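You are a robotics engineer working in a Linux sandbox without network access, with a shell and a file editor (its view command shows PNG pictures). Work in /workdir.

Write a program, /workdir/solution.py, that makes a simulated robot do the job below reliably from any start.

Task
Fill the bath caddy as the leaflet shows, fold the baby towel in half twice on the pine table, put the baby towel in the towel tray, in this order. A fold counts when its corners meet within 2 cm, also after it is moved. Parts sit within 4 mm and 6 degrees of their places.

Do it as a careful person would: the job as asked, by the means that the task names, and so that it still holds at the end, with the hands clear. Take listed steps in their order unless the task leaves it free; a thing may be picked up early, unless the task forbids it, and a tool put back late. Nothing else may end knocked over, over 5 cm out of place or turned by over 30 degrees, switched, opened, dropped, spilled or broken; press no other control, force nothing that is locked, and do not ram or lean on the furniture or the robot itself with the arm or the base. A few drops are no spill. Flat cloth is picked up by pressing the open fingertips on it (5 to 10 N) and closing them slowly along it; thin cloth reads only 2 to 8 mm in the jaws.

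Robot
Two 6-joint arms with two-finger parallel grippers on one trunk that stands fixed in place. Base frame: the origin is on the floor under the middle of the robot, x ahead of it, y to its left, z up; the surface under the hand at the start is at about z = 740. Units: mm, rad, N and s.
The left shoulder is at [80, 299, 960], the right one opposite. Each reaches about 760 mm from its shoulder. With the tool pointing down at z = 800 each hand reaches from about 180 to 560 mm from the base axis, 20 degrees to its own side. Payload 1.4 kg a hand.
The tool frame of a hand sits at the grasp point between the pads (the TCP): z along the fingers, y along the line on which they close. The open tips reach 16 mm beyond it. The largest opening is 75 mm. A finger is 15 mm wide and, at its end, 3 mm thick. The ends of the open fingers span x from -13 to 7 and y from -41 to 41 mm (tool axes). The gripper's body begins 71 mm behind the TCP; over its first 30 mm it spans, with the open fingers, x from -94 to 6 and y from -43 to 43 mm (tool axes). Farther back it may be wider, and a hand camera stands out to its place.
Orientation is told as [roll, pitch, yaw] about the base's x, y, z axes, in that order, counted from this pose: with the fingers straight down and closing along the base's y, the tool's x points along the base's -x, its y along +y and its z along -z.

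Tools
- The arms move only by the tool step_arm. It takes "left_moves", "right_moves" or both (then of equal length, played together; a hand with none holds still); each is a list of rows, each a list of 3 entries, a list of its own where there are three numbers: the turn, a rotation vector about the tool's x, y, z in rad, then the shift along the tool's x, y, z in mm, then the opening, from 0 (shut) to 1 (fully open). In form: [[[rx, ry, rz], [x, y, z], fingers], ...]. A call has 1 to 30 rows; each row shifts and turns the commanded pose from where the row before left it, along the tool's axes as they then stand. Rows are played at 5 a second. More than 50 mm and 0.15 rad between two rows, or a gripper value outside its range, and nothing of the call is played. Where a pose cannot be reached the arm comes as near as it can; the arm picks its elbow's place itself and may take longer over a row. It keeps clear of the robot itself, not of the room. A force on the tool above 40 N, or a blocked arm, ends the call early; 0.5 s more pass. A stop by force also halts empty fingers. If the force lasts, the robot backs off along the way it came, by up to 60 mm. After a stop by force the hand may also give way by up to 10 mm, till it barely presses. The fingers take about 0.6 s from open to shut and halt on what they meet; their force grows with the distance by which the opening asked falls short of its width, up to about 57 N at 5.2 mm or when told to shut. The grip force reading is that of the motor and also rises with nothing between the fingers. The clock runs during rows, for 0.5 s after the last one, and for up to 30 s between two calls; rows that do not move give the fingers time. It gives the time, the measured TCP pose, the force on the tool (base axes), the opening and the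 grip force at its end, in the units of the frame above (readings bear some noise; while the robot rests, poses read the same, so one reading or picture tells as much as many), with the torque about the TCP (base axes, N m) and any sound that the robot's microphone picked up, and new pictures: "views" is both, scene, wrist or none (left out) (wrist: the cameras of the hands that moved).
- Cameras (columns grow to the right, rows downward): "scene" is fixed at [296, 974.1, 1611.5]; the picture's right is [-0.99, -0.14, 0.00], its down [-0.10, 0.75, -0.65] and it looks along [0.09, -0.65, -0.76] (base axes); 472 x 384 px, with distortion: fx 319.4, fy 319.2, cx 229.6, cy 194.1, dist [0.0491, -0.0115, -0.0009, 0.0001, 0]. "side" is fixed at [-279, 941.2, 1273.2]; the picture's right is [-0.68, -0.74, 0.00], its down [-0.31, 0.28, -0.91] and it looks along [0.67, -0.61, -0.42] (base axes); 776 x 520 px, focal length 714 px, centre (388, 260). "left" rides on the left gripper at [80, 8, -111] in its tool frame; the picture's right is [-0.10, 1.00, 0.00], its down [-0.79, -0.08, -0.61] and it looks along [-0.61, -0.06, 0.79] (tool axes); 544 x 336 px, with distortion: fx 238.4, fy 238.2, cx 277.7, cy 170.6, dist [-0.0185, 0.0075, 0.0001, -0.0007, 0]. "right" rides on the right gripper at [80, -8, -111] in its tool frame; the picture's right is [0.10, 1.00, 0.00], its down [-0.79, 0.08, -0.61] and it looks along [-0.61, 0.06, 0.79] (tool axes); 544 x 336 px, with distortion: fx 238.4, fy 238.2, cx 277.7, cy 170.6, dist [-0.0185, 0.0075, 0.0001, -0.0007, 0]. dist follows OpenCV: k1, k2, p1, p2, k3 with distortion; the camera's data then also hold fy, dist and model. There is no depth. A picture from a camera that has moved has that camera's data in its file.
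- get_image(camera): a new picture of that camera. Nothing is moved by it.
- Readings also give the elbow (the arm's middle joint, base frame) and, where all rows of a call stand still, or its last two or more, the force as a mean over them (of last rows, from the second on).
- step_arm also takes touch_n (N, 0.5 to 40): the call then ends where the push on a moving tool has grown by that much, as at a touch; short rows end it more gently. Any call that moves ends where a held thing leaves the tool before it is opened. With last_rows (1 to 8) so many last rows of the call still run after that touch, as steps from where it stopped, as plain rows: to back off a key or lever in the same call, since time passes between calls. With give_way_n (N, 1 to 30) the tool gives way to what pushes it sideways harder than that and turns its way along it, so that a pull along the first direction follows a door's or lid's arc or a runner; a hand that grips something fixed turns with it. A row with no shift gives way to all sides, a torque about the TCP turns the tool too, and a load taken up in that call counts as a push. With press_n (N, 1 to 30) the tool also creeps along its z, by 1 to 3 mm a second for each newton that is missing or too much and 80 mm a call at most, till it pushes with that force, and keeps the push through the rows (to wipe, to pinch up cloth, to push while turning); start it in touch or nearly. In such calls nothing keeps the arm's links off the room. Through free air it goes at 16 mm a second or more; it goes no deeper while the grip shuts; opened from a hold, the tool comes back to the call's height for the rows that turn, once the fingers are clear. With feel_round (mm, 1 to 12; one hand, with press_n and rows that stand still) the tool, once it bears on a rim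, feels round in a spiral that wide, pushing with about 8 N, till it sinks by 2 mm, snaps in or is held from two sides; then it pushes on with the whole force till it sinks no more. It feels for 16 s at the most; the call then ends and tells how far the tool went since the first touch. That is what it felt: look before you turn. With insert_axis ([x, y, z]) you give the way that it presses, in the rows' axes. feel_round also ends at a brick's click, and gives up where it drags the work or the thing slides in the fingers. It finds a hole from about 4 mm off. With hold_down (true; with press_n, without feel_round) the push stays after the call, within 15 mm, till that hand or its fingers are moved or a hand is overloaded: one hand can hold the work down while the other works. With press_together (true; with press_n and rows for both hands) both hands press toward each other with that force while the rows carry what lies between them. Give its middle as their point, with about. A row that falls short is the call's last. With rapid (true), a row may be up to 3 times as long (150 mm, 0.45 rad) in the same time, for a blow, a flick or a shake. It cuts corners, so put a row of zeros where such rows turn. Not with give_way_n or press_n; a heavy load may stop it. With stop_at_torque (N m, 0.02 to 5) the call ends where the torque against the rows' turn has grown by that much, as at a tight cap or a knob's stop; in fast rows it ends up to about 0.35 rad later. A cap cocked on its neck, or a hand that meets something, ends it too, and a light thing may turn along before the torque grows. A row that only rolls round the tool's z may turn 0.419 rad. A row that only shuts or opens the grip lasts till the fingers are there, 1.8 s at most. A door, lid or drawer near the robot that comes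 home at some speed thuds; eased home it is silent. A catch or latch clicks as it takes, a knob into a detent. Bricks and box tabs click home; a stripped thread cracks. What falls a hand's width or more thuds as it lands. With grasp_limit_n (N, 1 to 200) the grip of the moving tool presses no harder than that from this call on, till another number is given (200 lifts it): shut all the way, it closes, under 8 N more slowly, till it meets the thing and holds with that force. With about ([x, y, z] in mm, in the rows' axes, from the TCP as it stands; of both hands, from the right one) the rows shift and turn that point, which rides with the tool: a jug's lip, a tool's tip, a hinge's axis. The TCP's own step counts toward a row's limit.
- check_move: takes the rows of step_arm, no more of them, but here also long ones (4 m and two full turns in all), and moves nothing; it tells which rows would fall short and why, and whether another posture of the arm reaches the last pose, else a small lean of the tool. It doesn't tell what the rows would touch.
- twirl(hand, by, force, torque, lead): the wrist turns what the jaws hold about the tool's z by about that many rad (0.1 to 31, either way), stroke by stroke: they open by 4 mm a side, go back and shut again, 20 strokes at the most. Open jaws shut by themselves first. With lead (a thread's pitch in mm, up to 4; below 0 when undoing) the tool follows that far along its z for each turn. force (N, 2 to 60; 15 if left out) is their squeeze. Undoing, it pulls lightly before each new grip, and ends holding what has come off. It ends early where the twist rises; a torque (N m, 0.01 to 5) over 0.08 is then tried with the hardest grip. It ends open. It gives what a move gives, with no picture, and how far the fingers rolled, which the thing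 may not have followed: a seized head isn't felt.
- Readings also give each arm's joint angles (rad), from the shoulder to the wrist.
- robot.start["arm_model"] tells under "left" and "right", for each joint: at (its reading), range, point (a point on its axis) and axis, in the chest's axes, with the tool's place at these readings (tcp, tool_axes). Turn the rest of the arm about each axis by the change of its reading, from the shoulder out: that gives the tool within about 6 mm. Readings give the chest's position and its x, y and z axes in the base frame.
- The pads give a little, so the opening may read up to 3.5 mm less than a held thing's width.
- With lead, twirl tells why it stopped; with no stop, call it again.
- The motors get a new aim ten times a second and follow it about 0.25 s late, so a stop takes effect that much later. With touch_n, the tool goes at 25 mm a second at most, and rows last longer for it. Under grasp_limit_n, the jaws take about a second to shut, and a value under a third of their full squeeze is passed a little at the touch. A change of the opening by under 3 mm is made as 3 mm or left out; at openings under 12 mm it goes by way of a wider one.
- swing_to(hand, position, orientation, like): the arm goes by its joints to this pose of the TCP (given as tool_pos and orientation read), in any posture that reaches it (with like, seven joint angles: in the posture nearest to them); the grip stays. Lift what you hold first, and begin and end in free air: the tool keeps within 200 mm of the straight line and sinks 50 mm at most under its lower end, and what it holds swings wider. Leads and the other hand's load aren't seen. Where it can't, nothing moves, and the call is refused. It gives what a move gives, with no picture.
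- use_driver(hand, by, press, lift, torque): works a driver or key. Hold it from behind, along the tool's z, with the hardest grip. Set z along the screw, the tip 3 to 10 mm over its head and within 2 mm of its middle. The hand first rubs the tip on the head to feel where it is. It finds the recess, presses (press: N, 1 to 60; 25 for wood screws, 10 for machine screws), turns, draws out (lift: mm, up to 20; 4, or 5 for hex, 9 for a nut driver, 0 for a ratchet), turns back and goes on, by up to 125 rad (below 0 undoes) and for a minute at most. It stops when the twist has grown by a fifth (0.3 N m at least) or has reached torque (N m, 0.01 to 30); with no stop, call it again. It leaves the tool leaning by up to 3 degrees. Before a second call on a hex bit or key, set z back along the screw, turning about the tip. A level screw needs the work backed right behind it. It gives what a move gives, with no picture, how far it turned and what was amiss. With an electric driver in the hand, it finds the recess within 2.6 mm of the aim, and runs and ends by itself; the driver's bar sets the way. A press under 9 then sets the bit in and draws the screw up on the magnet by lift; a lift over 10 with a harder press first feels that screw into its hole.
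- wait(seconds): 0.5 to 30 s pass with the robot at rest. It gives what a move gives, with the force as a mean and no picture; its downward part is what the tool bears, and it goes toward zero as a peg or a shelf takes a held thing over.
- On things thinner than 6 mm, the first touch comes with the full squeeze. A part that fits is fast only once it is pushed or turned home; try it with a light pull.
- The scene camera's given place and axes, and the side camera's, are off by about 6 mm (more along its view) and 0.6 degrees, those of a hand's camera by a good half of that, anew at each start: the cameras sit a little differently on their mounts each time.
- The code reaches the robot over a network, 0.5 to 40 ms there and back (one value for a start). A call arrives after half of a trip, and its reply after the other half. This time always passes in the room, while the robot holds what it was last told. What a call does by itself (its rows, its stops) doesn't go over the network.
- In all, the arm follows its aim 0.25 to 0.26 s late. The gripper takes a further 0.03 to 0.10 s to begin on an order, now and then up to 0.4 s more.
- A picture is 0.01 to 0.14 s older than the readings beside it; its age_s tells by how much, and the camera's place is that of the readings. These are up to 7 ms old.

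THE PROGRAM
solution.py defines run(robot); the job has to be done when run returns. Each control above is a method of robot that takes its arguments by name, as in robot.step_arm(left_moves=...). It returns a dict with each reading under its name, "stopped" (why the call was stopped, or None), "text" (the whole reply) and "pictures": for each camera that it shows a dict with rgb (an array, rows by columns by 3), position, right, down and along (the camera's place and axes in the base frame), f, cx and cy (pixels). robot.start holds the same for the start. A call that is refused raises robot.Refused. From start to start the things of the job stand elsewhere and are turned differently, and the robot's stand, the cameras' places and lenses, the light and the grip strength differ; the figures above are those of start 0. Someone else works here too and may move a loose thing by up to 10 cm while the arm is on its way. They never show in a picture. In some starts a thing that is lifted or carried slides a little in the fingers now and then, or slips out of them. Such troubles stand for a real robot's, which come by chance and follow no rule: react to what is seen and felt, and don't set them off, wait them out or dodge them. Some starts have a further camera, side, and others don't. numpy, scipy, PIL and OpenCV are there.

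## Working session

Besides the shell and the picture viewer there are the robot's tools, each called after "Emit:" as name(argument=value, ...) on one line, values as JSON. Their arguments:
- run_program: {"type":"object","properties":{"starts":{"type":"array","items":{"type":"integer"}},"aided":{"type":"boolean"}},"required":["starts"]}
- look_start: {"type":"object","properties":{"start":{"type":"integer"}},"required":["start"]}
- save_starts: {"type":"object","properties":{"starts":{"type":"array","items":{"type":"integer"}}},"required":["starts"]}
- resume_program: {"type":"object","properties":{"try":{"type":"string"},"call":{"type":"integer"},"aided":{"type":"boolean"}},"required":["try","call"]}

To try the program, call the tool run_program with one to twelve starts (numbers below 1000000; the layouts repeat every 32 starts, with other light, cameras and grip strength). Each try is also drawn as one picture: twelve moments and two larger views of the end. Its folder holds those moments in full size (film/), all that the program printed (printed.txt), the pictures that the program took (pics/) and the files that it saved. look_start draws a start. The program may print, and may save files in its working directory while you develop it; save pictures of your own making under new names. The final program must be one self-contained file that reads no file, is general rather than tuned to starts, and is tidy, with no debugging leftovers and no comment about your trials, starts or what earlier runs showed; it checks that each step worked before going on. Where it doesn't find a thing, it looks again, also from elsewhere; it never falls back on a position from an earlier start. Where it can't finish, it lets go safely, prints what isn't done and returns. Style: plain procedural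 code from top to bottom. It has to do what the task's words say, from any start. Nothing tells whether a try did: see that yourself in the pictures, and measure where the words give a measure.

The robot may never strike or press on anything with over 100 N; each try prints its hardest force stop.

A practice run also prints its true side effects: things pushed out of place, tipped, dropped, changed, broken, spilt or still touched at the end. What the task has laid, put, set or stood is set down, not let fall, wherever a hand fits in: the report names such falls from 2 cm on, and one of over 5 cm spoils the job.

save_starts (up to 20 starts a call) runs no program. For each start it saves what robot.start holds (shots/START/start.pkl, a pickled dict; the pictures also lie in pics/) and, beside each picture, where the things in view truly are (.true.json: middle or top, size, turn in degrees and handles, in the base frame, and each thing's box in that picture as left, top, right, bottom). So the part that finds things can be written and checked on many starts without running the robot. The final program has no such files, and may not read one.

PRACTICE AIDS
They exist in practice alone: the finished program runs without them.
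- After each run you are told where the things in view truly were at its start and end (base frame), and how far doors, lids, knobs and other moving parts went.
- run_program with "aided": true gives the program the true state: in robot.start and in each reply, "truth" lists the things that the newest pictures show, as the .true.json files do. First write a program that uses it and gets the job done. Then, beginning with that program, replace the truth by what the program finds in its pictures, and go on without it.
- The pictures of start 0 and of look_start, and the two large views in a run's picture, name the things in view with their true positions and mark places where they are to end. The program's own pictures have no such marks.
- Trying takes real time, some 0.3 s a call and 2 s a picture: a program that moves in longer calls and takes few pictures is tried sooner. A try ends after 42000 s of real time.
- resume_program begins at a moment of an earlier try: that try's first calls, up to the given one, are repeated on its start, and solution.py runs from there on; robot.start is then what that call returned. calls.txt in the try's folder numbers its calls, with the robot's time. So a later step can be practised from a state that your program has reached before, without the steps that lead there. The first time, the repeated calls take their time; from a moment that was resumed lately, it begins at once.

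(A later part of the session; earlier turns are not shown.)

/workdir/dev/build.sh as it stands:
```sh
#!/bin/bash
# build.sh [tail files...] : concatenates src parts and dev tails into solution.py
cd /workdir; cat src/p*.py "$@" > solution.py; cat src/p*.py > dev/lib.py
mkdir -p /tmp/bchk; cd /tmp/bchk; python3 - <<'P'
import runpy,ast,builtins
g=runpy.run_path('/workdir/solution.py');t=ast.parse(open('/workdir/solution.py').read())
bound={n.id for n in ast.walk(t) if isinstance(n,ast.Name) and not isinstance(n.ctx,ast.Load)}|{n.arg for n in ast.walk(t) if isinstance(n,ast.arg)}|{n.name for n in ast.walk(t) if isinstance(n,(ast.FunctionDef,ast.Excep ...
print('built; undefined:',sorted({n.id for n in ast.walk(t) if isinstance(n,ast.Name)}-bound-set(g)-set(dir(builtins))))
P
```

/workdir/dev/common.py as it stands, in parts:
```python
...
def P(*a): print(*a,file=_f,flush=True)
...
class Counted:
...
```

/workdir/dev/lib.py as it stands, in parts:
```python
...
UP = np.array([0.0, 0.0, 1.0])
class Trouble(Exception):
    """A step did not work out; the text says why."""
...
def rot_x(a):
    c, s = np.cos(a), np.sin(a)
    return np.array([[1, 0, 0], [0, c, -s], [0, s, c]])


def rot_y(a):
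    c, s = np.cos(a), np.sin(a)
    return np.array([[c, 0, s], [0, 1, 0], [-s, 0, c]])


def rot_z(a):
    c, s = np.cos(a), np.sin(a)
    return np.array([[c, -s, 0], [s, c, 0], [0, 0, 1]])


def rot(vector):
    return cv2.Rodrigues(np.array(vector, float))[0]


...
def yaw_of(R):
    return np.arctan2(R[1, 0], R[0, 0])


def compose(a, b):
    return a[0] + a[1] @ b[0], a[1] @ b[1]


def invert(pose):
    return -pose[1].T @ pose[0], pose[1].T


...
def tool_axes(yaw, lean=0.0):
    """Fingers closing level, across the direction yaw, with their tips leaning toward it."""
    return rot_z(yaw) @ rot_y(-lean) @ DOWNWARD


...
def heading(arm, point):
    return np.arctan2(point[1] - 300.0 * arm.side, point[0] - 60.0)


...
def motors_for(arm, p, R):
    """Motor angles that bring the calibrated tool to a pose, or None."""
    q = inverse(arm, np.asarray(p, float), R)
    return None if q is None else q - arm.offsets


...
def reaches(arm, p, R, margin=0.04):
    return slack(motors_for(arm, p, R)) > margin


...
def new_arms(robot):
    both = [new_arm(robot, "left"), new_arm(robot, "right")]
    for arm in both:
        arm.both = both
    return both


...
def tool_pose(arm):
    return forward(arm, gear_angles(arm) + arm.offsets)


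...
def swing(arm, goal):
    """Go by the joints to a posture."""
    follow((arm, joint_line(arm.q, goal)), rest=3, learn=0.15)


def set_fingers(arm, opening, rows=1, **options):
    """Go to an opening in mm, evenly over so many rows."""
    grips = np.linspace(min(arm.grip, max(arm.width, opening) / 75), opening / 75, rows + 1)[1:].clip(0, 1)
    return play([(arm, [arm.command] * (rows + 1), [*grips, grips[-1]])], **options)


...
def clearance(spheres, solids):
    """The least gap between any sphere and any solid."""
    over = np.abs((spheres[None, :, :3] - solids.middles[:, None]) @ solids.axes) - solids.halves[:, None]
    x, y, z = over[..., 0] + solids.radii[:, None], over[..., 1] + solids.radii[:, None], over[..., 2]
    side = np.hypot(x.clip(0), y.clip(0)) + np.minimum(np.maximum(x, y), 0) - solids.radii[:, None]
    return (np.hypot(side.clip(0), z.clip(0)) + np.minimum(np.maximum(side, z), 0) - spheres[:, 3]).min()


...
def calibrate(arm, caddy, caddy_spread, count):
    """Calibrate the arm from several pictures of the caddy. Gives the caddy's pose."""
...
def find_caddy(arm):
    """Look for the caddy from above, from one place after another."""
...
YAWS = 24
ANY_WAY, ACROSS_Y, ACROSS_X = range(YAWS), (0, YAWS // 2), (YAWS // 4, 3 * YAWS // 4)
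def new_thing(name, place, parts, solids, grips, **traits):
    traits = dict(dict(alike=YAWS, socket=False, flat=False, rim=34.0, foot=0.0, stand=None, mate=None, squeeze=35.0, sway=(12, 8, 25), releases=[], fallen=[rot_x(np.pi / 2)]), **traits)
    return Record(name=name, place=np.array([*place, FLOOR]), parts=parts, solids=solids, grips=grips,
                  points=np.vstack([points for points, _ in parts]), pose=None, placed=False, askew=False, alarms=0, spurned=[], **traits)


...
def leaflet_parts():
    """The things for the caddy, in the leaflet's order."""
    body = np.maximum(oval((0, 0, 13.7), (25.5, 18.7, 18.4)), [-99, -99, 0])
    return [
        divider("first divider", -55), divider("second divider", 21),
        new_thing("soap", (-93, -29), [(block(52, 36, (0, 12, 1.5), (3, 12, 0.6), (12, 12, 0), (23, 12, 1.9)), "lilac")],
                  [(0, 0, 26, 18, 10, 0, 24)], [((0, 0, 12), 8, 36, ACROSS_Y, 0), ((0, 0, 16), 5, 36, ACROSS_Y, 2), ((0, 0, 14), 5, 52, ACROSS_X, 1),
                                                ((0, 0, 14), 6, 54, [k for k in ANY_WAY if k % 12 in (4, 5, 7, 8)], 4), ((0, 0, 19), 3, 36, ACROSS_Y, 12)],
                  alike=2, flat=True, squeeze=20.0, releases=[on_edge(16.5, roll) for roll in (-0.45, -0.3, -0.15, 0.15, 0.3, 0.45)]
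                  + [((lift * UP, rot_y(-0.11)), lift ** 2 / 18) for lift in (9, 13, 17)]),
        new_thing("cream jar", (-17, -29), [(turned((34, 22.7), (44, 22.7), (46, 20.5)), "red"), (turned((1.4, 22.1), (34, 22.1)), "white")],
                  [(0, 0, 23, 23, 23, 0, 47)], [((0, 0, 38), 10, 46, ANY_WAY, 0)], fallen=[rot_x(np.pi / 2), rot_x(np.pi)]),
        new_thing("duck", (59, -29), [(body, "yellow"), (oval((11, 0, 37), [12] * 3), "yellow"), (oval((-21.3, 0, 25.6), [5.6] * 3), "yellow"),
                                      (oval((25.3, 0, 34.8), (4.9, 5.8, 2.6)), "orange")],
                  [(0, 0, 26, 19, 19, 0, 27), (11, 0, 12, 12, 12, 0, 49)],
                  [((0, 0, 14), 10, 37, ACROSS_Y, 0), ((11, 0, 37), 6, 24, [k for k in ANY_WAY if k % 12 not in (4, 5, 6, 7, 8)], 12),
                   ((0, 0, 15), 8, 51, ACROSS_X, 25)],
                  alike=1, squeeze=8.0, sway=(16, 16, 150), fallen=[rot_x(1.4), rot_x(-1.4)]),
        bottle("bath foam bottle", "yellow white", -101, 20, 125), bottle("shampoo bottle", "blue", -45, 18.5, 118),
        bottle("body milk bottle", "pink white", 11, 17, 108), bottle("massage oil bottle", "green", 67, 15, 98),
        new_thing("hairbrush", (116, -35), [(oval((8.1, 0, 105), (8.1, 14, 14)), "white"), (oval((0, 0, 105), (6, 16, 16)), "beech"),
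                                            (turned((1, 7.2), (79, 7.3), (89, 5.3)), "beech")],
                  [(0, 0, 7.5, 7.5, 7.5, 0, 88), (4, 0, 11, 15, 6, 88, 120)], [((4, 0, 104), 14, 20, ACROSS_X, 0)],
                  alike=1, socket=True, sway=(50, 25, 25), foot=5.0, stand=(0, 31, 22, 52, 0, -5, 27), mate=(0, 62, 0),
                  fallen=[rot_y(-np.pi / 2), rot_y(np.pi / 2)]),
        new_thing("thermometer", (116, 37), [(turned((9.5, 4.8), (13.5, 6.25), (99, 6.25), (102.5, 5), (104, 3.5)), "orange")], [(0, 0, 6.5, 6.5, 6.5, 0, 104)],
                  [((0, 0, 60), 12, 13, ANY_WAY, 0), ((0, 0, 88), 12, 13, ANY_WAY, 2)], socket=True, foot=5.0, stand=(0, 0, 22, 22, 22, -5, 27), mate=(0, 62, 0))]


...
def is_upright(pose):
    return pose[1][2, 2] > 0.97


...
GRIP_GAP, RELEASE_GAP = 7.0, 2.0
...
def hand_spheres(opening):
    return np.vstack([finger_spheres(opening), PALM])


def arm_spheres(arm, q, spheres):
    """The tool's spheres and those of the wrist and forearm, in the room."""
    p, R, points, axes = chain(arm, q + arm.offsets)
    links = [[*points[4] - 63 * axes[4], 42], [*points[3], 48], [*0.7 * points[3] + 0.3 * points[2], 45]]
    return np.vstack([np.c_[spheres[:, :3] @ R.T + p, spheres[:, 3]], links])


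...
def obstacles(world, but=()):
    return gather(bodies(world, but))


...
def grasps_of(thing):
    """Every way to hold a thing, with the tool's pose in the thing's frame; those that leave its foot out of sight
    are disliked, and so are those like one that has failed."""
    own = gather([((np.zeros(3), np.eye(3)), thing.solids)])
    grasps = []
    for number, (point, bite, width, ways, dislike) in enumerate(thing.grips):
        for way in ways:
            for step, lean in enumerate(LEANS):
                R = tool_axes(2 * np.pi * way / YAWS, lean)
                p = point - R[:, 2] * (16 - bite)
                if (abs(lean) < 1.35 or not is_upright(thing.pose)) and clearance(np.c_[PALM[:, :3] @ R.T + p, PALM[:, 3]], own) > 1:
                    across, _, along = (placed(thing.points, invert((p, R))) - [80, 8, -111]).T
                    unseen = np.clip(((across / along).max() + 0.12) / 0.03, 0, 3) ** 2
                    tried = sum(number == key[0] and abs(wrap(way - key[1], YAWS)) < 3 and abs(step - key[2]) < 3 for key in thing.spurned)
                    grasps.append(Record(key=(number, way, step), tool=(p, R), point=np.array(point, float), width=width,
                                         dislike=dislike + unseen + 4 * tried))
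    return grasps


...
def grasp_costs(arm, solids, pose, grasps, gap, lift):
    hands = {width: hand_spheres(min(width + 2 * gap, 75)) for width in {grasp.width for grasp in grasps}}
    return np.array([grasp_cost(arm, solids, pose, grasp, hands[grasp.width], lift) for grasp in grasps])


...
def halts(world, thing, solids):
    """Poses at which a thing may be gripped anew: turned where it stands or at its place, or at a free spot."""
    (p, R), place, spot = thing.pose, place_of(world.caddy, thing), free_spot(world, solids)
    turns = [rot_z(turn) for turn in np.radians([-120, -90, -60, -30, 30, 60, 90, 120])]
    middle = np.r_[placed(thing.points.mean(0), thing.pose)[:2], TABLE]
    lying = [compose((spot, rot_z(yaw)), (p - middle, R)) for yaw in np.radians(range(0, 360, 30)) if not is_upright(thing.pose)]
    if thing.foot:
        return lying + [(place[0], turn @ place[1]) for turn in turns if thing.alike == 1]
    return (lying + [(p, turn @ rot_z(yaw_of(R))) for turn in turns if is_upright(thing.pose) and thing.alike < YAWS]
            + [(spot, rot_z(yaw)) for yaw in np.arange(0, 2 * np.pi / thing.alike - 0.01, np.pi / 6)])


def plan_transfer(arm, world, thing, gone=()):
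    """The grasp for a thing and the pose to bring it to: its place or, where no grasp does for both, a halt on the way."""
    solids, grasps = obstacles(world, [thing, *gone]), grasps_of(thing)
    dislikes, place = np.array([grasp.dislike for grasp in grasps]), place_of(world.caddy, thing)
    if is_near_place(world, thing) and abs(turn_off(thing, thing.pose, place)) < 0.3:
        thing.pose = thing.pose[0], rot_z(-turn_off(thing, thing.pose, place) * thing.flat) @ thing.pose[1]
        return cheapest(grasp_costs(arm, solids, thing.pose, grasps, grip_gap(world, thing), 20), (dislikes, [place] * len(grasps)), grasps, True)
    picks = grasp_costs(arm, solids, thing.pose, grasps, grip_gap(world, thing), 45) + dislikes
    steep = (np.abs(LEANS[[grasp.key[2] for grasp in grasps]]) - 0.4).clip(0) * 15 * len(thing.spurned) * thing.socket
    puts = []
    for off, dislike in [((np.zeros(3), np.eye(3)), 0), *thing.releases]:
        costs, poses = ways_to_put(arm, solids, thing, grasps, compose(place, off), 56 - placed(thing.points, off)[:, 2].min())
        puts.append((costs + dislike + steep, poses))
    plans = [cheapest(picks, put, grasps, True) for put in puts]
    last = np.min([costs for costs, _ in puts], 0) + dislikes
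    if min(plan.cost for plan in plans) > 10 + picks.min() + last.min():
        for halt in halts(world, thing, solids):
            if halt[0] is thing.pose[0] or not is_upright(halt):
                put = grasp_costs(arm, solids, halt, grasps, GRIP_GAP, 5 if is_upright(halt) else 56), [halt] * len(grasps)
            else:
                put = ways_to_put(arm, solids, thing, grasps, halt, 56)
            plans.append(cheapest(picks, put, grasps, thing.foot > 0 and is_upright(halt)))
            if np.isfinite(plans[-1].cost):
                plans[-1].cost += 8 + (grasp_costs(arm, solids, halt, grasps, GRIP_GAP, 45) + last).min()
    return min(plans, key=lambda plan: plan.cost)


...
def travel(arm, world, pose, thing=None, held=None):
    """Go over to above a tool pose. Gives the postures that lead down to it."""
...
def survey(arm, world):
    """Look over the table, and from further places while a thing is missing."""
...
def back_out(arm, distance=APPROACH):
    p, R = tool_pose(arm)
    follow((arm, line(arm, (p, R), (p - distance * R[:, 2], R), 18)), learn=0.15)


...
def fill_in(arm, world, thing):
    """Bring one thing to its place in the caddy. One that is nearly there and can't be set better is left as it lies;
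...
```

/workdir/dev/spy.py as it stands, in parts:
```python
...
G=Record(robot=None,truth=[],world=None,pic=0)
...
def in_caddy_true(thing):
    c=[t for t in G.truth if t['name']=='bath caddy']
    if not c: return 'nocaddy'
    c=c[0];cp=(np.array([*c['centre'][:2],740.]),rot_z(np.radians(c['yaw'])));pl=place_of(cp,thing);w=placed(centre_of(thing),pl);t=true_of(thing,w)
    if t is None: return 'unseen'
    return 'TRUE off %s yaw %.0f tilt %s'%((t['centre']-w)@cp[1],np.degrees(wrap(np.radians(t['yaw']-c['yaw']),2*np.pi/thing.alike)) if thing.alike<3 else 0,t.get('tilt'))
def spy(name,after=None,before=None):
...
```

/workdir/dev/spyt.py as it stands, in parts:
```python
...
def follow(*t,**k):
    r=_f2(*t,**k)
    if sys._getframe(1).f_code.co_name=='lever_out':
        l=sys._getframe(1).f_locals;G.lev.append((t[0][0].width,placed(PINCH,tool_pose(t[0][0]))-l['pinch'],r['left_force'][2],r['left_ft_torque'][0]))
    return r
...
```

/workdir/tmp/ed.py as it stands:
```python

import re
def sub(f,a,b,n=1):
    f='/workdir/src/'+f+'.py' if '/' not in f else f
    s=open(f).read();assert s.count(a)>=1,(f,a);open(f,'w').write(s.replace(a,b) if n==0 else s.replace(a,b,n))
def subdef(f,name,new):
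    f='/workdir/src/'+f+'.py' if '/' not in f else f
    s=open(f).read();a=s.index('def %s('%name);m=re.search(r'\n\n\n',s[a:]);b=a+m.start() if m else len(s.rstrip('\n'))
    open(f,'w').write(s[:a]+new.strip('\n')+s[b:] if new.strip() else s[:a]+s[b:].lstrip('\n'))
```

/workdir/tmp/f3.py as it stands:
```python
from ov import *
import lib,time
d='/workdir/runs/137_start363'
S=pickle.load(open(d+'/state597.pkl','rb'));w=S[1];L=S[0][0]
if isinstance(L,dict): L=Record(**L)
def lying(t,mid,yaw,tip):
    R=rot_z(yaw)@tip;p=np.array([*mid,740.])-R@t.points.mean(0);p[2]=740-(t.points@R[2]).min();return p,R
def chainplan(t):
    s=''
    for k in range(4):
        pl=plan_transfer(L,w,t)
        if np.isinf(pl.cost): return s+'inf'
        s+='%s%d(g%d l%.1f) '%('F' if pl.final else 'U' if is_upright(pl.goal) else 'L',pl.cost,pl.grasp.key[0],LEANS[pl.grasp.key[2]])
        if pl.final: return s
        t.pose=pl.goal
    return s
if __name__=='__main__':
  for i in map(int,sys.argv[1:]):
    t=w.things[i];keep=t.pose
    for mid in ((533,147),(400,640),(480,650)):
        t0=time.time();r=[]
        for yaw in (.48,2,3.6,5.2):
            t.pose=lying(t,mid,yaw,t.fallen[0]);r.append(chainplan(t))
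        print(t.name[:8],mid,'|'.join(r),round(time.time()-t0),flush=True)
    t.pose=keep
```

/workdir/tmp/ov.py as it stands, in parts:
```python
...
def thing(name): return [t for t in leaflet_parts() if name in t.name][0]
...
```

```bash
cd /workdir/tmp && cp -r ../src ../src_138 && python3 - <<'E'
from ed import *
sub('p4_things','releases=[], fallen=[rot_x(np.pi / 2)]), **traits)','releases=[],\n                       fallen=[rot_x(np.pi / 2)], fallen_grips=[]), **traits)')
sub('p4_things','fallen=[rot_y(-np.pi / 2), rot_y(np.pi / 2)]),','fallen=[rot_y(-np.pi / 2), rot_y(np.pi / 2)], fallen_grips=[((0, 0, 58), bite, 14.5, ANY_WAY, 6 - bite) for bite in (1, 3, 5)]),')
sub('p4_things','socket=True, foot=5.0, stand=(0, 0, 22, 22, 22, -5, 27), mate=(0, 62, 0))]','socket=True, foot=5.0, stand=(0, 0, 22, 22, 22, -5, 27),\n                  mate=(0, 62, 0), fallen_grips=[((0, 0, z), bite, 13, ANY_WAY, 5 - bite) for z in (60, 88) for bite in (0, 2, 4)])]')
sub('p5_plan','in enumerate(thing.grips):','in enumerate(thing.grips + thing.fallen_grips * (not is_upright(thing.pose))):')
E
../dev/build.sh; (timeout 560 python3 f3.py 9 > o9.txt 2>&1 &  timeout 560 python3 f3.py 10 > o10.txt 2>&1; wait); cat o9.txt o10.txt
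```

```text
built; undefined: []
Traceback (most recent call last):
  File "/workdir/tmp/f3.py", line 23, in <module>
    t.pose=lying(t,mid,yaw,t.fallen[0]);r.append(chainplan(t))
                                                 ~~~~~~~~~^^^
  File "/workdir/tmp/f3.py", line 11, in chainplan
    pl=plan_transfer(L,w,t)
  File "/workdir/dev/lib.py", line 1174, in plan_transfer
    solids, grasps = obstacles(world, [thing, *gone]), grasps_of(thing)
                                                       ~~~~~~~~~^^^^^^^
  File "/workdir/dev/lib.py", line 1085, in grasps_of
    for number, (point, bite, width, ways, dislike) in enumerate(thing.grips + thing.fallen_grips * (not is_upright(thing.pose))):
                                                                               ^^^^^^^^^^^^^^^^^^
AttributeError: 'types.SimpleNamespace' object has no attribute 'fallen_grips'
Traceback (most recent call last):
  File "/workdir/tmp/f3.py", line 23, in <module>
    t.pose=lying(t,mid,yaw,t.fallen[0]);r.append(chainplan(t))
                                                 ~~~~~~~~~^^^
  File "/workdir/tmp/f3.py", line 11, in chainplan
    pl=plan_transfer(L,w,t)
  File "/workdir/dev/lib.py", line 1174, in plan_transfer
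    solids, grasps = obstacles(world, [thing, *gone]), grasps_of(thing)
                                                       ~~~~~~~~~^^^^^^^
  File "/workdir/dev/lib.py", line 1085, in grasps_of
    for number, (point, bite, width, ways, dislike) in enumerate(thing.grips + thing.fallen_grips * (not is_upright(thing.pose))):
                                                                               ^^^^^^^^^^^^^^^^^^
AttributeError: 'types.SimpleNamespace' object has no attribute 'fallen_grips'
```

```bash
cd /workdir/tmp && python3 - <<'E'
from ed import *
sub('/workdir/tmp/f3.py',"def lying(","for t,n in zip(w.things,leaflet_parts()): t.fallen_grips=n.fallen_grips;t.grips=n.grips;t.fallen=n.fallen;t.releases=n.releases\ndef lying(")
E
(timeout 560 python3 f3.py 9 > o9.txt 2>&1 &  timeout 560 python3 f3.py 10 > o10.txt 2>&1; wait); cat o9.txt o10.txt; grep -h "hairbrush" ../runs/132*/log.txt | grep -v "refit\|survey" | cut -c1-200 | tail -20
```

```text
hairbrus (533, 147) F16(g2 l-0.7) |inf|inf|inf 60
hairbrus (400, 640) F15(g2 l-0.7) |F14(g3 l1.2) |inf|F26(g1 l-1.2)  65
hairbrus (480, 650) F15(g2 l-0.7) |F23(g2 l-0.7) |inf|inf 64
thermome (533, 147) L13(g4 l1.9) F3(g4 l1.2) |L12(g4 l1.8) F3(g4 l1.2) |L16(g7 l-1.4) F6(g4 l1.2) |L16(g7 l-1.4) F6(g4 l1.2)  98
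thermome (400, 640) F4(g4 l1.2) |L12(g4 l1.8) F3(g4 l1.2) |L13(g4 l1.9) F3(g4 l1.2) |L16(g7 l-1.4) F6(g4 l1.2)  78
thermome (480, 650) F17(g5 l1.3) |L15(g3 l2.1) F3(g4 l1.2) |L17(g2 l1.8) F3(g4 l1.2) |L18(g6 l-1.2) F6(g4 l1.2)  99
RECOVER 542 hairbrush dropped [295.1 226.9 922.8] [([414.0, 237.0, 771.0], 105, -168.0)]
PLAN 562 hairbrush final cinf (0, 6) l-1.3 [853.9 947.1 747.3]
FAILED hairbrush the hairbrush could not be brought to its place
END hairbrush True False TRUE off [-36.3 -12.1 -35. ] yaw -76 tilt 105
== hairbrush mark 528
PLAN 528 hairbrush final c11 (0, 6) l-0.2 [270.8 245.2 745.6]
RECOVER 543 hairbrush dropped [248.7 253.1 922. ] [([128.0, 407.0, 10.0], 90, 118.0)]
FAILED hairbrush the hairbrush was not found
END hairbrush True False TRUE off [-112.5  384.4 -796. ] yaw 35 tilt 90
== hairbrush mark 587
PLAN 587 hairbrush final c0 (0, 6) l0.2 [306.7 218.3 744.5]
RECOVER 604 hairbrush dropped [316.7 235.8 921.8] [([342.0, 305.0, 748.0], 87, 17.0)]
FAILED hairbrush the hairbrush was not found
END hairbrush True False TRUE off [ -98.2 -146.4  -58. ] yaw 106 tilt 87
== hairbrush mark 470
PLAN 470 hairbrush final c0 (0, 6) l-0.2 [204.9 243.  745. ]
RECOVER 485 hairbrush dropped [224.1 253.  922.6] [([311.0, 269.0, 766.0], 69, -87.0)]
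PLAN 505 hairbrush final cinf (0, 6) l-1.3 [665.2 178.  747.4]
FAILED hairbrush the hairbrush could not be brought to its place
END hairbrush True False TRUE off [-80. -63. -40.] yaw 3 tilt 69
```

```bash
cd /workdir/tmp && python3 - <<'E'
from ed import *
sub('p5_plan','''        return lying + [(place[0], turn @ place[1]) for turn in turns if thing.alike == 1]
    return (lying + [(p, turn @ rot_z(yaw_of(R))) for turn in turns if is_upright(thing.pose) and thing.alike < YAWS]
            + [(spot, rot_z(yaw)) for yaw in np.arange(0, 2 * np.pi / thing.alike - 0.01, np.pi / 6)])''','''        return [(place[0], turn @ place[1]) for turn in turns if thing.alike == 1] + lying
    return ([(p, turn @ rot_z(yaw_of(R))) for turn in turns if is_upright(thing.pose) and thing.alike < YAWS]
            + [(spot, rot_z(yaw)) for yaw in np.arange(0, 2 * np.pi / thing.alike - 0.01, np.pi / 6)] + lying)''')
sub('p5_plan','''turned where it stands or at its place, or at a free spot."""''','''turned where it stands or at its place, or at a free spot; the upright ones come first."""''')
sub('p5_plan','''    last = np.min([costs for costs, _ in puts], 0) + dislikes
''','''    last = later = np.min([costs for costs, _ in puts], 0) + dislikes
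''')
sub('p5_plan','''            if np.isfinite(plans[-1].cost):
                plans[-1].cost += 8 + (grasp_costs(arm, solids, halt, grasps, GRIP_GAP, 45) + last).min()
''','''            if np.isfinite(plans[-1].cost) or is_upright(halt) and not is_upright(thing.pose):
                onward = 8 + (grasp_costs(arm, solids, halt, grasps, GRIP_GAP, 45) + (last if is_upright(halt) else later)).min()
                later = np.minimum(later, put[0] + dislikes + onward)
                plans[-1].cost += onward
''')
sub('p5_plan','if min(plan.cost for plan in plans) > 10 + picks.min() + last.min():','if np.isfinite(picks.min()) and min(plan.cost for plan in plans) >= 10 + picks.min() + last.min():')
E
../dev/build.sh; (timeout 570 python3 f3.py 9 > o9.txt 2>&1 &  timeout 570 python3 f3.py 4 > o10.txt 2>&1; wait); cat o9.txt o10.txt
```

```text
built; undefined: []
hairbrus (533, 147) F16(g2 l-0.7) |L22(g3 l1.7) F13(g3 l1.2) |L22(g3 l1.7) F13(g3 l1.2) |L29(g1 l-1.5) F13(g3 l1.2)  166
hairbrus (400, 640) F15(g2 l-0.7) |F14(g3 l1.2) |L22(g3 l1.7) F13(g3 l1.2) |L23(g3 l1.8) F13(g3 l1.2)  141
hairbrus (480, 650) F15(g2 l-0.7) |F23(g2 l-0.7) |L23(g3 l1.9) F13(g3 l1.2) |L27(g1 l1.7) F13(g3 l1.2)  138
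duck (533, 147) L83(g2 l1.7) U49(g2 l0.9) F14(g1 l0.4) |L83(g2 l1.7) U49(g2 l0.9) F14(g1 l0.4) |U55(g2 l-0.6) F12(g1 l0.5) |U48(g2 l-0.5) F12(g1 l0.5)  65
duck (400, 640) U48(g2 l-0.5) F12(g1 l0.5) |L82(g2 l1.6) U49(g2 l0.9) F14(g1 l0.4) |L82(g2 l-1.5) U48(g2 l-0.5) F12(g1 l0.5) |U48(g2 l-0.5) F12(g1 l0.5)  65
duck (480, 650) U63(g2 l0.9) F14(g1 l0.4) |L83(g2 l1.8) U49(g2 l0.9) F14(g1 l0.4) |L96(g2 l-1.7) U48(g2 l-0.5) F12(g1 l0.5) |U48(g2 l-0.5) F12(g1 l0.5)  65
```

```bash
cd /workdir && cat > dev/tail_drop.py <<'E'

def _begin(world): G.robot.arms=world.arms;G.robot.extra=world
spy('calibrate_arms',None,_begin)
G.dropped=set();_lift=lift
def lift(arm,h):
    _lift(arm,h);t=G.thing;w=G.robot.extra
    if t.name in G.dropped or 'divider' in t.name or t.name not in DROP: return
    G.dropped.add(t.name);p,R=tool_pose(arm);rng=np.random.default_rng(int(abs(p[0])*1000));S=obstacles(w,[t])
    for k in range(4000):
        d=rot_z(rng.uniform(0,6.3))[:,0];q=np.array([rng.uniform(330,560),rng.uniform(180,720),p[2]-20])
        Q=rot((.9 if t.name in('duck','cream jar') else .4)*np.cross(UP,d))@rot_z(heading(arm,q)-heading(arm,p))@R
        if clearance(np.array([[q[0],q[1],760,0]]),S)>70-k/100 and reaches(arm,q,Q,.05) and clearance(arm_spheres(arm,motors_for(arm,q,Q),hand_spheres(75)),S)>5:
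            held=compose(invert((p,R)),(np.r_[p[:2],785],np.eye(3)))
            follow((arm,travel(arm,w,(q,Q),t,held)));break
    set_fingers(arm,min(arm.width+24,75));back_out(arm,40);arm.robot.wait(seconds=3)
    raise Trouble('dropped')
DROP=['duck','massage oil bottle','hairbrush','thermometer']
def run(robot):
    robot=G.robot=Counted(robot);robot.cap=2500
    world = Record(arms=new_arms(robot), things=leaflet_parts(), caddy=None, leaflet=None, tray=None, stands={}, stood=[], doubted=True, folds=0, eased=False)
    try:
        left=world.arms[0];_begin(world);swing(world.arms[1], motors_for(world.arms[1],[300, -330, 1000], tool_axes(0, 0.1)))
        world.caddy = calibrate(left, find_caddy(left), [100, 100, 300], 8);survey(world.arms[0],world)
        for t in world.things:
            if t.name in DROP or 'divider' in t.name or 'bottle' in t.name:
                try: fill_in(world.arms[0],world,t)
                except Trouble as e: P('FAILED',t.name,e);t.placed=True
                G.truth=G.robot.get_image(camera='scene').get('truth',[]);P('END',t.name,t.placed,t.askew,in_caddy_true(t))
    except Exception: P(traceback.format_exc()[-600:])
    except Cap: P('Error: CAP')
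def print(*a,**k):
    if k: __import__('builtins').print(*a,**k)
E
dev/build.sh dev/common.py dev/spy.py dev/spyt.py dev/tail_drop.py
```

```text
built; undefined: ['RESUME']
```

Emit:
run_program(starts=[416,418,422,429,430,433], aided=true)

```text
start 416: the program ran to its end; ended at 1915 s after 1087 calls; force stops 0; side effects: none; picture: runs/139_start416/film.png
truly, at the start (base frame, mm): bath caddy middle [535.0, 350.0, 760.0], turned -96.0 degrees; bath foam bottle middle [329.0, 742.0, 802.0], turned -82.0 degrees; shampoo bottle middle [398.0, 497.0, 799.0], turned 45.0 degrees; body milk bottle middle [586.0, 595.0, 794.0], turned -105.0 degrees; massage oil bottle middle [407.0, 654.0, 789.0], turned -15.0 degrees; caddy divider middle [275.0, 595.0, 769.0], turned -67.0 degrees; caddy divider middle [296.0, 547.0, 769.0], turned -67.0 degrees; baby soap middle [467.0, 604.0, 752.0], turned -3.0 degrees; cream jar middle [325.0, 388.0, 763.0], turned 55.0 degrees; little duck middle [311.0, 294.0, 764.0], turned -144.0 degrees; baby hairbrush middle [286.0, 206.0, 805.0], turned -85.0 degrees; bath thermometer middle [348.0, 215.0, 797.0], turned -85.0 degrees; baby towel middle [433.0, 47.0, 745.0], its own corners [[263.0, 175.0, 743.0], [266.0, -84.0, 743.0], [602.0, -59.0, 743.0], [602.0, 167.0, 743.0]], 95% lying open; pine table top [595.0, 200.0, 740.0], turned -90.0 degrees; towel tray top [487.0, -239.0, 744.0], turned -77.0 degrees; slotted block middle [286.0, 571.0, 750.0], turned -67.0 degrees
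truly, at the end (base frame, mm): bath caddy middle [535.0, 350.0, 760.0], turned -96.0 degrees; bath foam bottle middle [587.0, 447.0, 808.0], turned -124.0 degrees; shampoo bottle middle [581.0, 391.0, 805.0], turned 78.0 degrees; body milk bottle middle [576.0, 338.0, 801.0], turned -80.0 degrees; massage oil bottle middle [570.0, 298.0, 815.0], turned -84.0 degrees; caddy divider middle [513.0, 408.0, 769.0], turned -96.0 degrees; caddy divider middle [505.0, 332.0, 769.0], turned -96.0 degrees; baby soap middle [469.0, 606.0, 752.0], turned -2.0 degrees; cream jar middle [325.0, 388.0, 763.0], turned 55.0 degrees; little duck middle [501.0, 294.0, 770.0], turned -96.0 degrees; baby hairbrush middle [418.0, 510.0, 748.0], turned -17.0 degrees; bath thermometer middle [558.0, 231.0, 798.0], turned 82.0 degrees; baby towel middle [433.0, 47.0, 745.0], its own corners [[263.0, 175.0, 743.0], [266.0, -84.0, 743.0], [602.0, -59.0, 743.0], [602.0, 167.0, 743.0]], 95% lying open; pine table top [595.0, 200.0, 740.0], turned -90.0 degrees; towel tray top [487.0, -239.0, 744.0], turned -77.0 degrees; brush block middle [323.0, 209.0, 756.0], turned -83.0 degrees

start 418: the program ran to its end; ended at 1584 s after 875 calls; force stops 0; side effects: none; picture: runs/139_start418/film.png
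truly, at the start (base frame, mm): bath caddy middle [464.0, 318.0, 760.0], turned -92.0 degrees; bath foam bottle middle [516.0, 555.0, 802.0], turned -66.0 degrees; shampoo bottle middle [469.0, 700.0, 799.0], turned 146.0 degrees; body milk bottle middle [608.0, 455.0, 794.0], turned -162.0 degrees; massage oil bottle middle [320.0, 694.0, 789.0], turned 178.0 degrees; caddy divider middle [361.0, 597.0, 769.0], turned -87.0 degrees; caddy divider middle [364.0, 545.0, 769.0], turned -87.0 degrees; baby soap middle [285.0, 625.0, 752.0], turned -90.0 degrees; cream jar middle [309.0, 470.0, 763.0], turned -91.0 degrees; little duck middle [300.0, 370.0, 764.0], turned 152.0 degrees; baby hairbrush middle [275.0, 222.0, 805.0], turned -104.0 degrees; bath thermometer middle [336.0, 210.0, 797.0], turned -104.0 degrees; baby towel middle [433.0, 31.0, 745.0], its own corners [[263.0, 159.0, 743.0], [266.0, -101.0, 743.0], [602.0, -75.0, 743.0], [602.0, 152.0, 743.0]], 94% lying open; pine table top [595.0, 200.0, 740.0], turned -90.0 degrees; towel tray top [483.0, -239.0, 744.0], turned -100.0 degrees; brush block middle [306.0, 217.0, 756.0], turned -104.0 degrees
truly, at the end (base frame, mm): bath caddy middle [464.0, 318.0, 760.0], turned -92.0 degrees; bath foam bottle middle [508.0, 418.0, 808.0], turned -84.0 degrees; shampoo bottle middle [507.0, 362.0, 805.0], turned 163.0 degrees; body milk bottle middle [504.0, 304.0, 800.0], turned -99.0 degrees; massage oil bottle middle [502.0, 251.0, 795.0], turned -173.0 degrees; caddy divider middle [436.0, 374.0, 769.0], turned -92.0 degrees; caddy divider middle [434.0, 298.0, 769.0], turned -92.0 degrees; baby soap middle [285.0, 625.0, 752.0], turned -90.0 degrees; cream jar middle [309.0, 470.0, 763.0], turned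 -91.0 degrees; little duck middle [357.0, 292.0, 766.0], turned 169.0 degrees; baby hairbrush middle [426.0, 202.0, 806.0], turned -37.0 degrees; bath thermometer middle [496.0, 201.0, 798.0], turned 132.0 degrees; baby towel middle [433.0, 31.0, 745.0], its own corners [[263.0, 159.0, 743.0], [266.0, -101.0, 743.0], [602.0, -75.0, 743.0], [602.0, 152.0, 743.0]], 94% lying open; pine table top [595.0, 200.0, 740.0], turned -90.0 degrees; towel tray top [483.0, -239.0, 744.0], turned -100.0 degrees; brush block middle [309.0, 217.0, 756.0], turned -104.0 degrees

start 422: the program ran to its end; ended at 1572 s after 987 calls; force stops 0; side effects: none; picture: runs/139_start422/film.png
truly, at the start (base frame, mm): bath caddy middle [474.0, 358.0, 760.0], turned 83.0 degrees; bath foam bottle middle [594.0, 589.0, 802.0], turned 166.0 degrees; shampoo bottle middle [546.0, 655.0, 799.0], turned 29.0 degrees; body milk bottle middle [494.0, 732.0, 794.0], turned -86.0 degrees; massage oil bottle middle [499.0, 593.0, 789.0], turned 119.0 degrees; caddy divider middle [320.0, 660.0, 769.0], turned -79.0 degrees; caddy divider middle [329.0, 609.0, 769.0], turned -79.0 degrees; baby soap middle [233.0, 658.0, 752.0], turned -117.0 degrees; cream jar middle [298.0, 346.0, 763.0], turned 42.0 degrees; little duck middle [308.0, 445.0, 764.0], turned -141.0 degrees; baby hairbrush middle [270.0, 245.0, 805.0], turned -118.0 degrees; bath thermometer middle [326.0, 218.0, 797.0], turned -118.0 degrees; baby towel middle [410.0, 50.0, 745.0], its own corners [[241.0, 178.0, 743.0], [243.0, -81.0, 743.0], [579.0, -56.0, 743.0], [579.0, 169.0, 743.0]], 97% lying open; pine table top [595.0, 200.0, 740.0], turned -90.0 degrees; towel tray top [469.0, -255.0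, 744.0], turned -92.0 degrees; slotted block middle [325.0, 635.0, 750.0], turned -79.0 degrees
truly, at the end (base frame, mm): bath caddy middle [474.0, 358.0, 760.0], turned 83.0 degrees; bath foam bottle middle [422.0, 263.0, 808.0], turned 133.0 degrees; shampoo bottle middle [430.0, 317.0, 805.0], turned -68.0 degrees; body milk bottle middle [434.0, 375.0, 800.0], turned -174.0 degrees; massage oil bottle middle [488.0, 411.0, 791.0], turned -59.0 degrees; caddy divider middle [505.0, 375.0, 769.0], turned -97.0 degrees; caddy divider middle [498.0, 300.0, 769.0], turned -96.0 degrees; baby soap middle [233.0, 658.0, 752.0], turned -117.0 degrees; cream jar middle [298.0, 346.0, 763.0], turned 42.0 degrees; little duck middle [512.0, 415.0, 770.0], turned 79.0 degrees; baby hairbrush middle [332.0, 462.0, 750.0], turned 7.0 degrees; bath thermometer middle [451.0, 478.0, 798.0], turned -25.0 degrees; baby towel middle [410.0, 50.0, 745.0], its own corners [[241.0, 178.0, 743.0], [243.0, -81.0, 743.0], [579.0, -56.0, 743.0], [579.0, 169.0, 743.0]], 97% lying open; pine table top [595.0, 200.0, 740.0], turned -90.0 degrees; towel tray top [469.0, -255.0, 744.0], turned -92.0 degrees; slotted block middle [325.0, 632.0, 750.0], turned -79.0 degrees

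start 429: the program ran to its end; ended at 1128 s after 668 calls; force stops 0; side effects: none; picture: runs/139_start429/film.png
truly, at the start (base frame, mm): bath caddy middle [523.0, 329.0, 760.0], turned -89.0 degrees; bath foam bottle middle [334.0, 729.0, 802.0], turned 113.0 degrees; shampoo bottle middle [331.0, 396.0, 799.0], turned 178.0 degrees; body milk bottle middle [492.0, 525.0, 794.0], turned -52.0 degrees; massage oil bottle middle [508.0, 679.0, 789.0], turned 55.0 degrees; caddy divider middle [405.0, 575.0, 769.0], turned -114.0 degrees; caddy divider middle [383.0, 528.0, 769.0], turned -114.0 degrees; baby soap middle [250.0, 404.0, 752.0], turned -63.0 degrees; cream jar middle [346.0, 315.0, 763.0], turned 126.0 degrees; little duck middle [618.0, 634.0, 764.0], turned 151.0 degrees; baby hairbrush middle [309.0, 217.0, 805.0], turned -78.0 degrees; bath thermometer middle [369.0, 233.0, 797.0], turned -78.0 degrees; baby towel middle [425.0, 51.0, 745.0], its own corners [[259.0, 183.0, 743.0], [255.0, -76.0, 743.0], [591.0, -59.0, 743.0], [597.0, 167.0, 743.0]], 95% lying open; pine table top [595.0, 200.0, 740.0], turned -90.0 degrees; towel tray top [503.0, -244.0, 744.0], turned -106.0 degrees; brush block middle [339.0, 226.0, 756.0], turned -78.0 degrees
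truly, at the end (base frame, mm): bath caddy middle [523.0, 329.0, 760.0], turned -89.0 degrees; bath foam bottle middle [562.0, 431.0, 808.0], turned 56.0 degrees; shampoo bottle middle [563.0, 375.0, 805.0], turned -165.0 degrees; body milk bottle middle [564.0, 321.0, 800.0], turned -7.0 degrees; massage oil bottle middle [565.0, 262.0, 795.0], turned 44.0 degrees; caddy divider middle [492.0, 384.0, 769.0], turned -88.0 degrees; caddy divider middle [493.0, 307.0, 769.0], turned -88.0 degrees; baby soap middle [250.0, 404.0, 752.0], turned -63.0 degrees; cream jar middle [346.0, 315.0, 763.0], turned 126.0 degrees; little duck middle [344.0, 663.0, 754.0], turned 108.0 degrees; baby hairbrush middle [491.0, 573.0, 751.0], turned 122.0 degrees; bath thermometer middle [502.0, 649.0, 747.0], turned 168.0 degrees; baby towel middle [425.0, 51.0, 745.0], its own corners [[259.0, 183.0, 743.0], [255.0, -76.0, 743.0], [591.0, -59.0, 743.0], [597.0, 167.0, 743.0]], 95% lying open; pine table top [595.0, 200.0, 740.0], turned -90.0 degrees; towel tray top [503.0, -244.0, 744.0], turned -106.0 degrees; slotted block middle [392.0, 551.0, 750.0], turned -113.0 degrees

start 430: the program ran to its end; ended at 1359 s after 675 calls; force stops 0; side effects: none; picture: runs/139_start430/film.png
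truly, at the start (base frame, mm): bath caddy middle [459.0, 358.0, 760.0], turned -90.0 degrees; bath foam bottle middle [450.0, 593.0, 802.0], turned -7.0 degrees; shampoo bottle middle [599.0, 280.0, 799.0], turned -53.0 degrees; body milk bottle middle [704.0, 597.0, 794.0], turned -14.0 degrees; massage oil bottle middle [530.0, 577.0, 789.0], turned 54.0 degrees; caddy divider middle [353.0, 660.0, 769.0], turned -70.0 degrees; caddy divider middle [371.0, 611.0, 769.0], turned -70.0 degrees; baby soap middle [262.0, 690.0, 752.0], turned -71.0 degrees; cream jar middle [367.0, 543.0, 763.0], turned -175.0 degrees; little duck middle [263.0, 345.0, 764.0], turned -36.0 degrees; baby hairbrush middle [252.0, 247.0, 805.0], turned -108.0 degrees; bath thermometer middle [312.0, 230.0, 797.0], turned -108.0 degrees; baby towel middle [408.0, 41.0, 745.0], its own corners [[239.0, 170.0, 743.0], [240.0, -89.0, 743.0], [576.0, -66.0, 743.0], [578.0, 160.0, 743.0]], 96% lying open; pine table top [595.0, 200.0, 740.0], turned -90.0 degrees; towel tray top [365.0, -214.0, 744.0], turned -97.0 degrees; brush block middle [282.0, 240.0, 756.0], turned -108.0 degrees
truly, at the end (base frame, mm): bath caddy middle [459.0, 358.0, 760.0], turned -90.0 degrees; bath foam bottle middle [499.0, 459.0, 808.0], turned -37.0 degrees; shampoo bottle middle [500.0, 404.0, 805.0], turned 23.0 degrees; body milk bottle middle [498.0, 346.0, 800.0], turned -6.0 degrees; massage oil bottle middle [499.0, 291.0, 795.0], turned 26.0 degrees; caddy divider middle [430.0, 413.0, 769.0], turned -90.0 degrees; caddy divider middle [431.0, 337.0, 769.0], turned -90.0 degrees; baby soap middle [262.0, 690.0, 752.0], turned -71.0 degrees; cream jar middle [366.0, 544.0, 763.0], turned -175.0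 degrees; little duck middle [545.0, 763.0, 755.0], turned -66.0 degrees; baby hairbrush middle [422.0, 563.0, 750.0], turned 161.0 degrees; bath thermometer middle [497.0, 242.0, 798.0], turned -68.0 degrees; baby towel middle [408.0, 41.0, 745.0], its own corners [[239.0, 170.0, 743.0], [240.0, -89.0, 743.0], [576.0, -66.0, 743.0], [578.0, 160.0, 743.0]], 96% lying open; pine table top [595.0, 200.0, 740.0], turned -90.0 degrees; towel tray top [365.0, -214.0, 744.0], turned -97.0 degrees; brush block middle [289.0, 238.0, 756.0], turned -108.0 degrees

start 433: the program ran to its end; ended at 1954 s after 1062 calls; force stops 0; side effects: none; picture: runs/139_start433/film.png
truly, at the start (base frame, mm): bath caddy middle [519.0, 284.0, 760.0], turned 97.0 degrees; bath foam bottle middle [575.0, 479.0, 802.0], turned -32.0 degrees; shampoo bottle middle [468.0, 512.0, 799.0], turned 53.0 degrees; body milk bottle middle [409.0, 594.0, 794.0], turned 105.0 degrees; massage oil bottle middle [341.0, 575.0, 789.0], turned 155.0 degrees; caddy divider middle [335.0, 464.0, 769.0], turned -91.0 degrees; caddy divider middle [334.0, 412.0, 769.0], turned -91.0 degrees; baby soap middle [256.0, 406.0, 752.0], turned -69.0 degrees; cream jar middle [243.0, 310.0, 763.0], turned -121.0 degrees; little duck middle [371.0, 298.0, 764.0], turned 44.0 degrees; baby hairbrush middle [268.0, 189.0, 805.0], turned -85.0 degrees; bath thermometer middle [330.0, 197.0, 797.0], turned -85.0 degrees; baby towel middle [410.0, 0.0, 745.0], its own corners [[241.0, 128.0, 743.0], [243.0, -131.0, 743.0], [579.0, -106.0, 743.0], [579.0, 119.0, 743.0]], 97% lying open; pine table top [595.0, 150.0, 740.0], turned -90.0 degrees; towel tray top [455.0, -301.0, 744.0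], turned -88.0 degrees; brush block middle [299.0, 194.0, 756.0], turned -85.0 degrees
truly, at the end (base frame, mm): bath caddy middle [519.0, 284.0, 760.0], turned 97.0 degrees; bath foam bottle middle [493.0, 179.0, 808.0], turned -64.0 degrees; shampoo bottle middle [484.0, 233.0, 805.0], turned 82.0 degrees; body milk bottle middle [477.0, 291.0, 800.0], turned 120.0 degrees; massage oil bottle middle [473.0, 346.0, 795.0], turned 62.0 degrees; caddy divider middle [554.0, 233.0, 769.0], turned -83.0 degrees; caddy divider middle [545.0, 308.0, 769.0], turned -83.0 degrees; baby soap middle [256.0, 406.0, 752.0], turned -69.0 degrees; cream jar middle [243.0, 310.0, 763.0], turned -121.0 degrees; little duck middle [542.0, 348.0, 770.0], turned 94.0 degrees; baby hairbrush middle [543.0, 408.0, 806.0], turned 37.0 degrees; bath thermometer middle [506.0, 516.0, 747.0], turned -79.0 degrees; baby towel middle [410.0, 0.0, 745.0], its own corners [[241.0, 128.0, 743.0], [243.0, -131.0, 743.0], [579.0, -106.0, 743.0], [579.0, 119.0, 743.0]], 97% lying open; pine table top [595.0, 150.0, 740.0], turned -90.0 degrees; towel tray top [455.0, -301.0, 744.0], turned -88.0 degrees; slotted block middle [335.0, 437.0, 750.0], turned -90.0 degrees
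```

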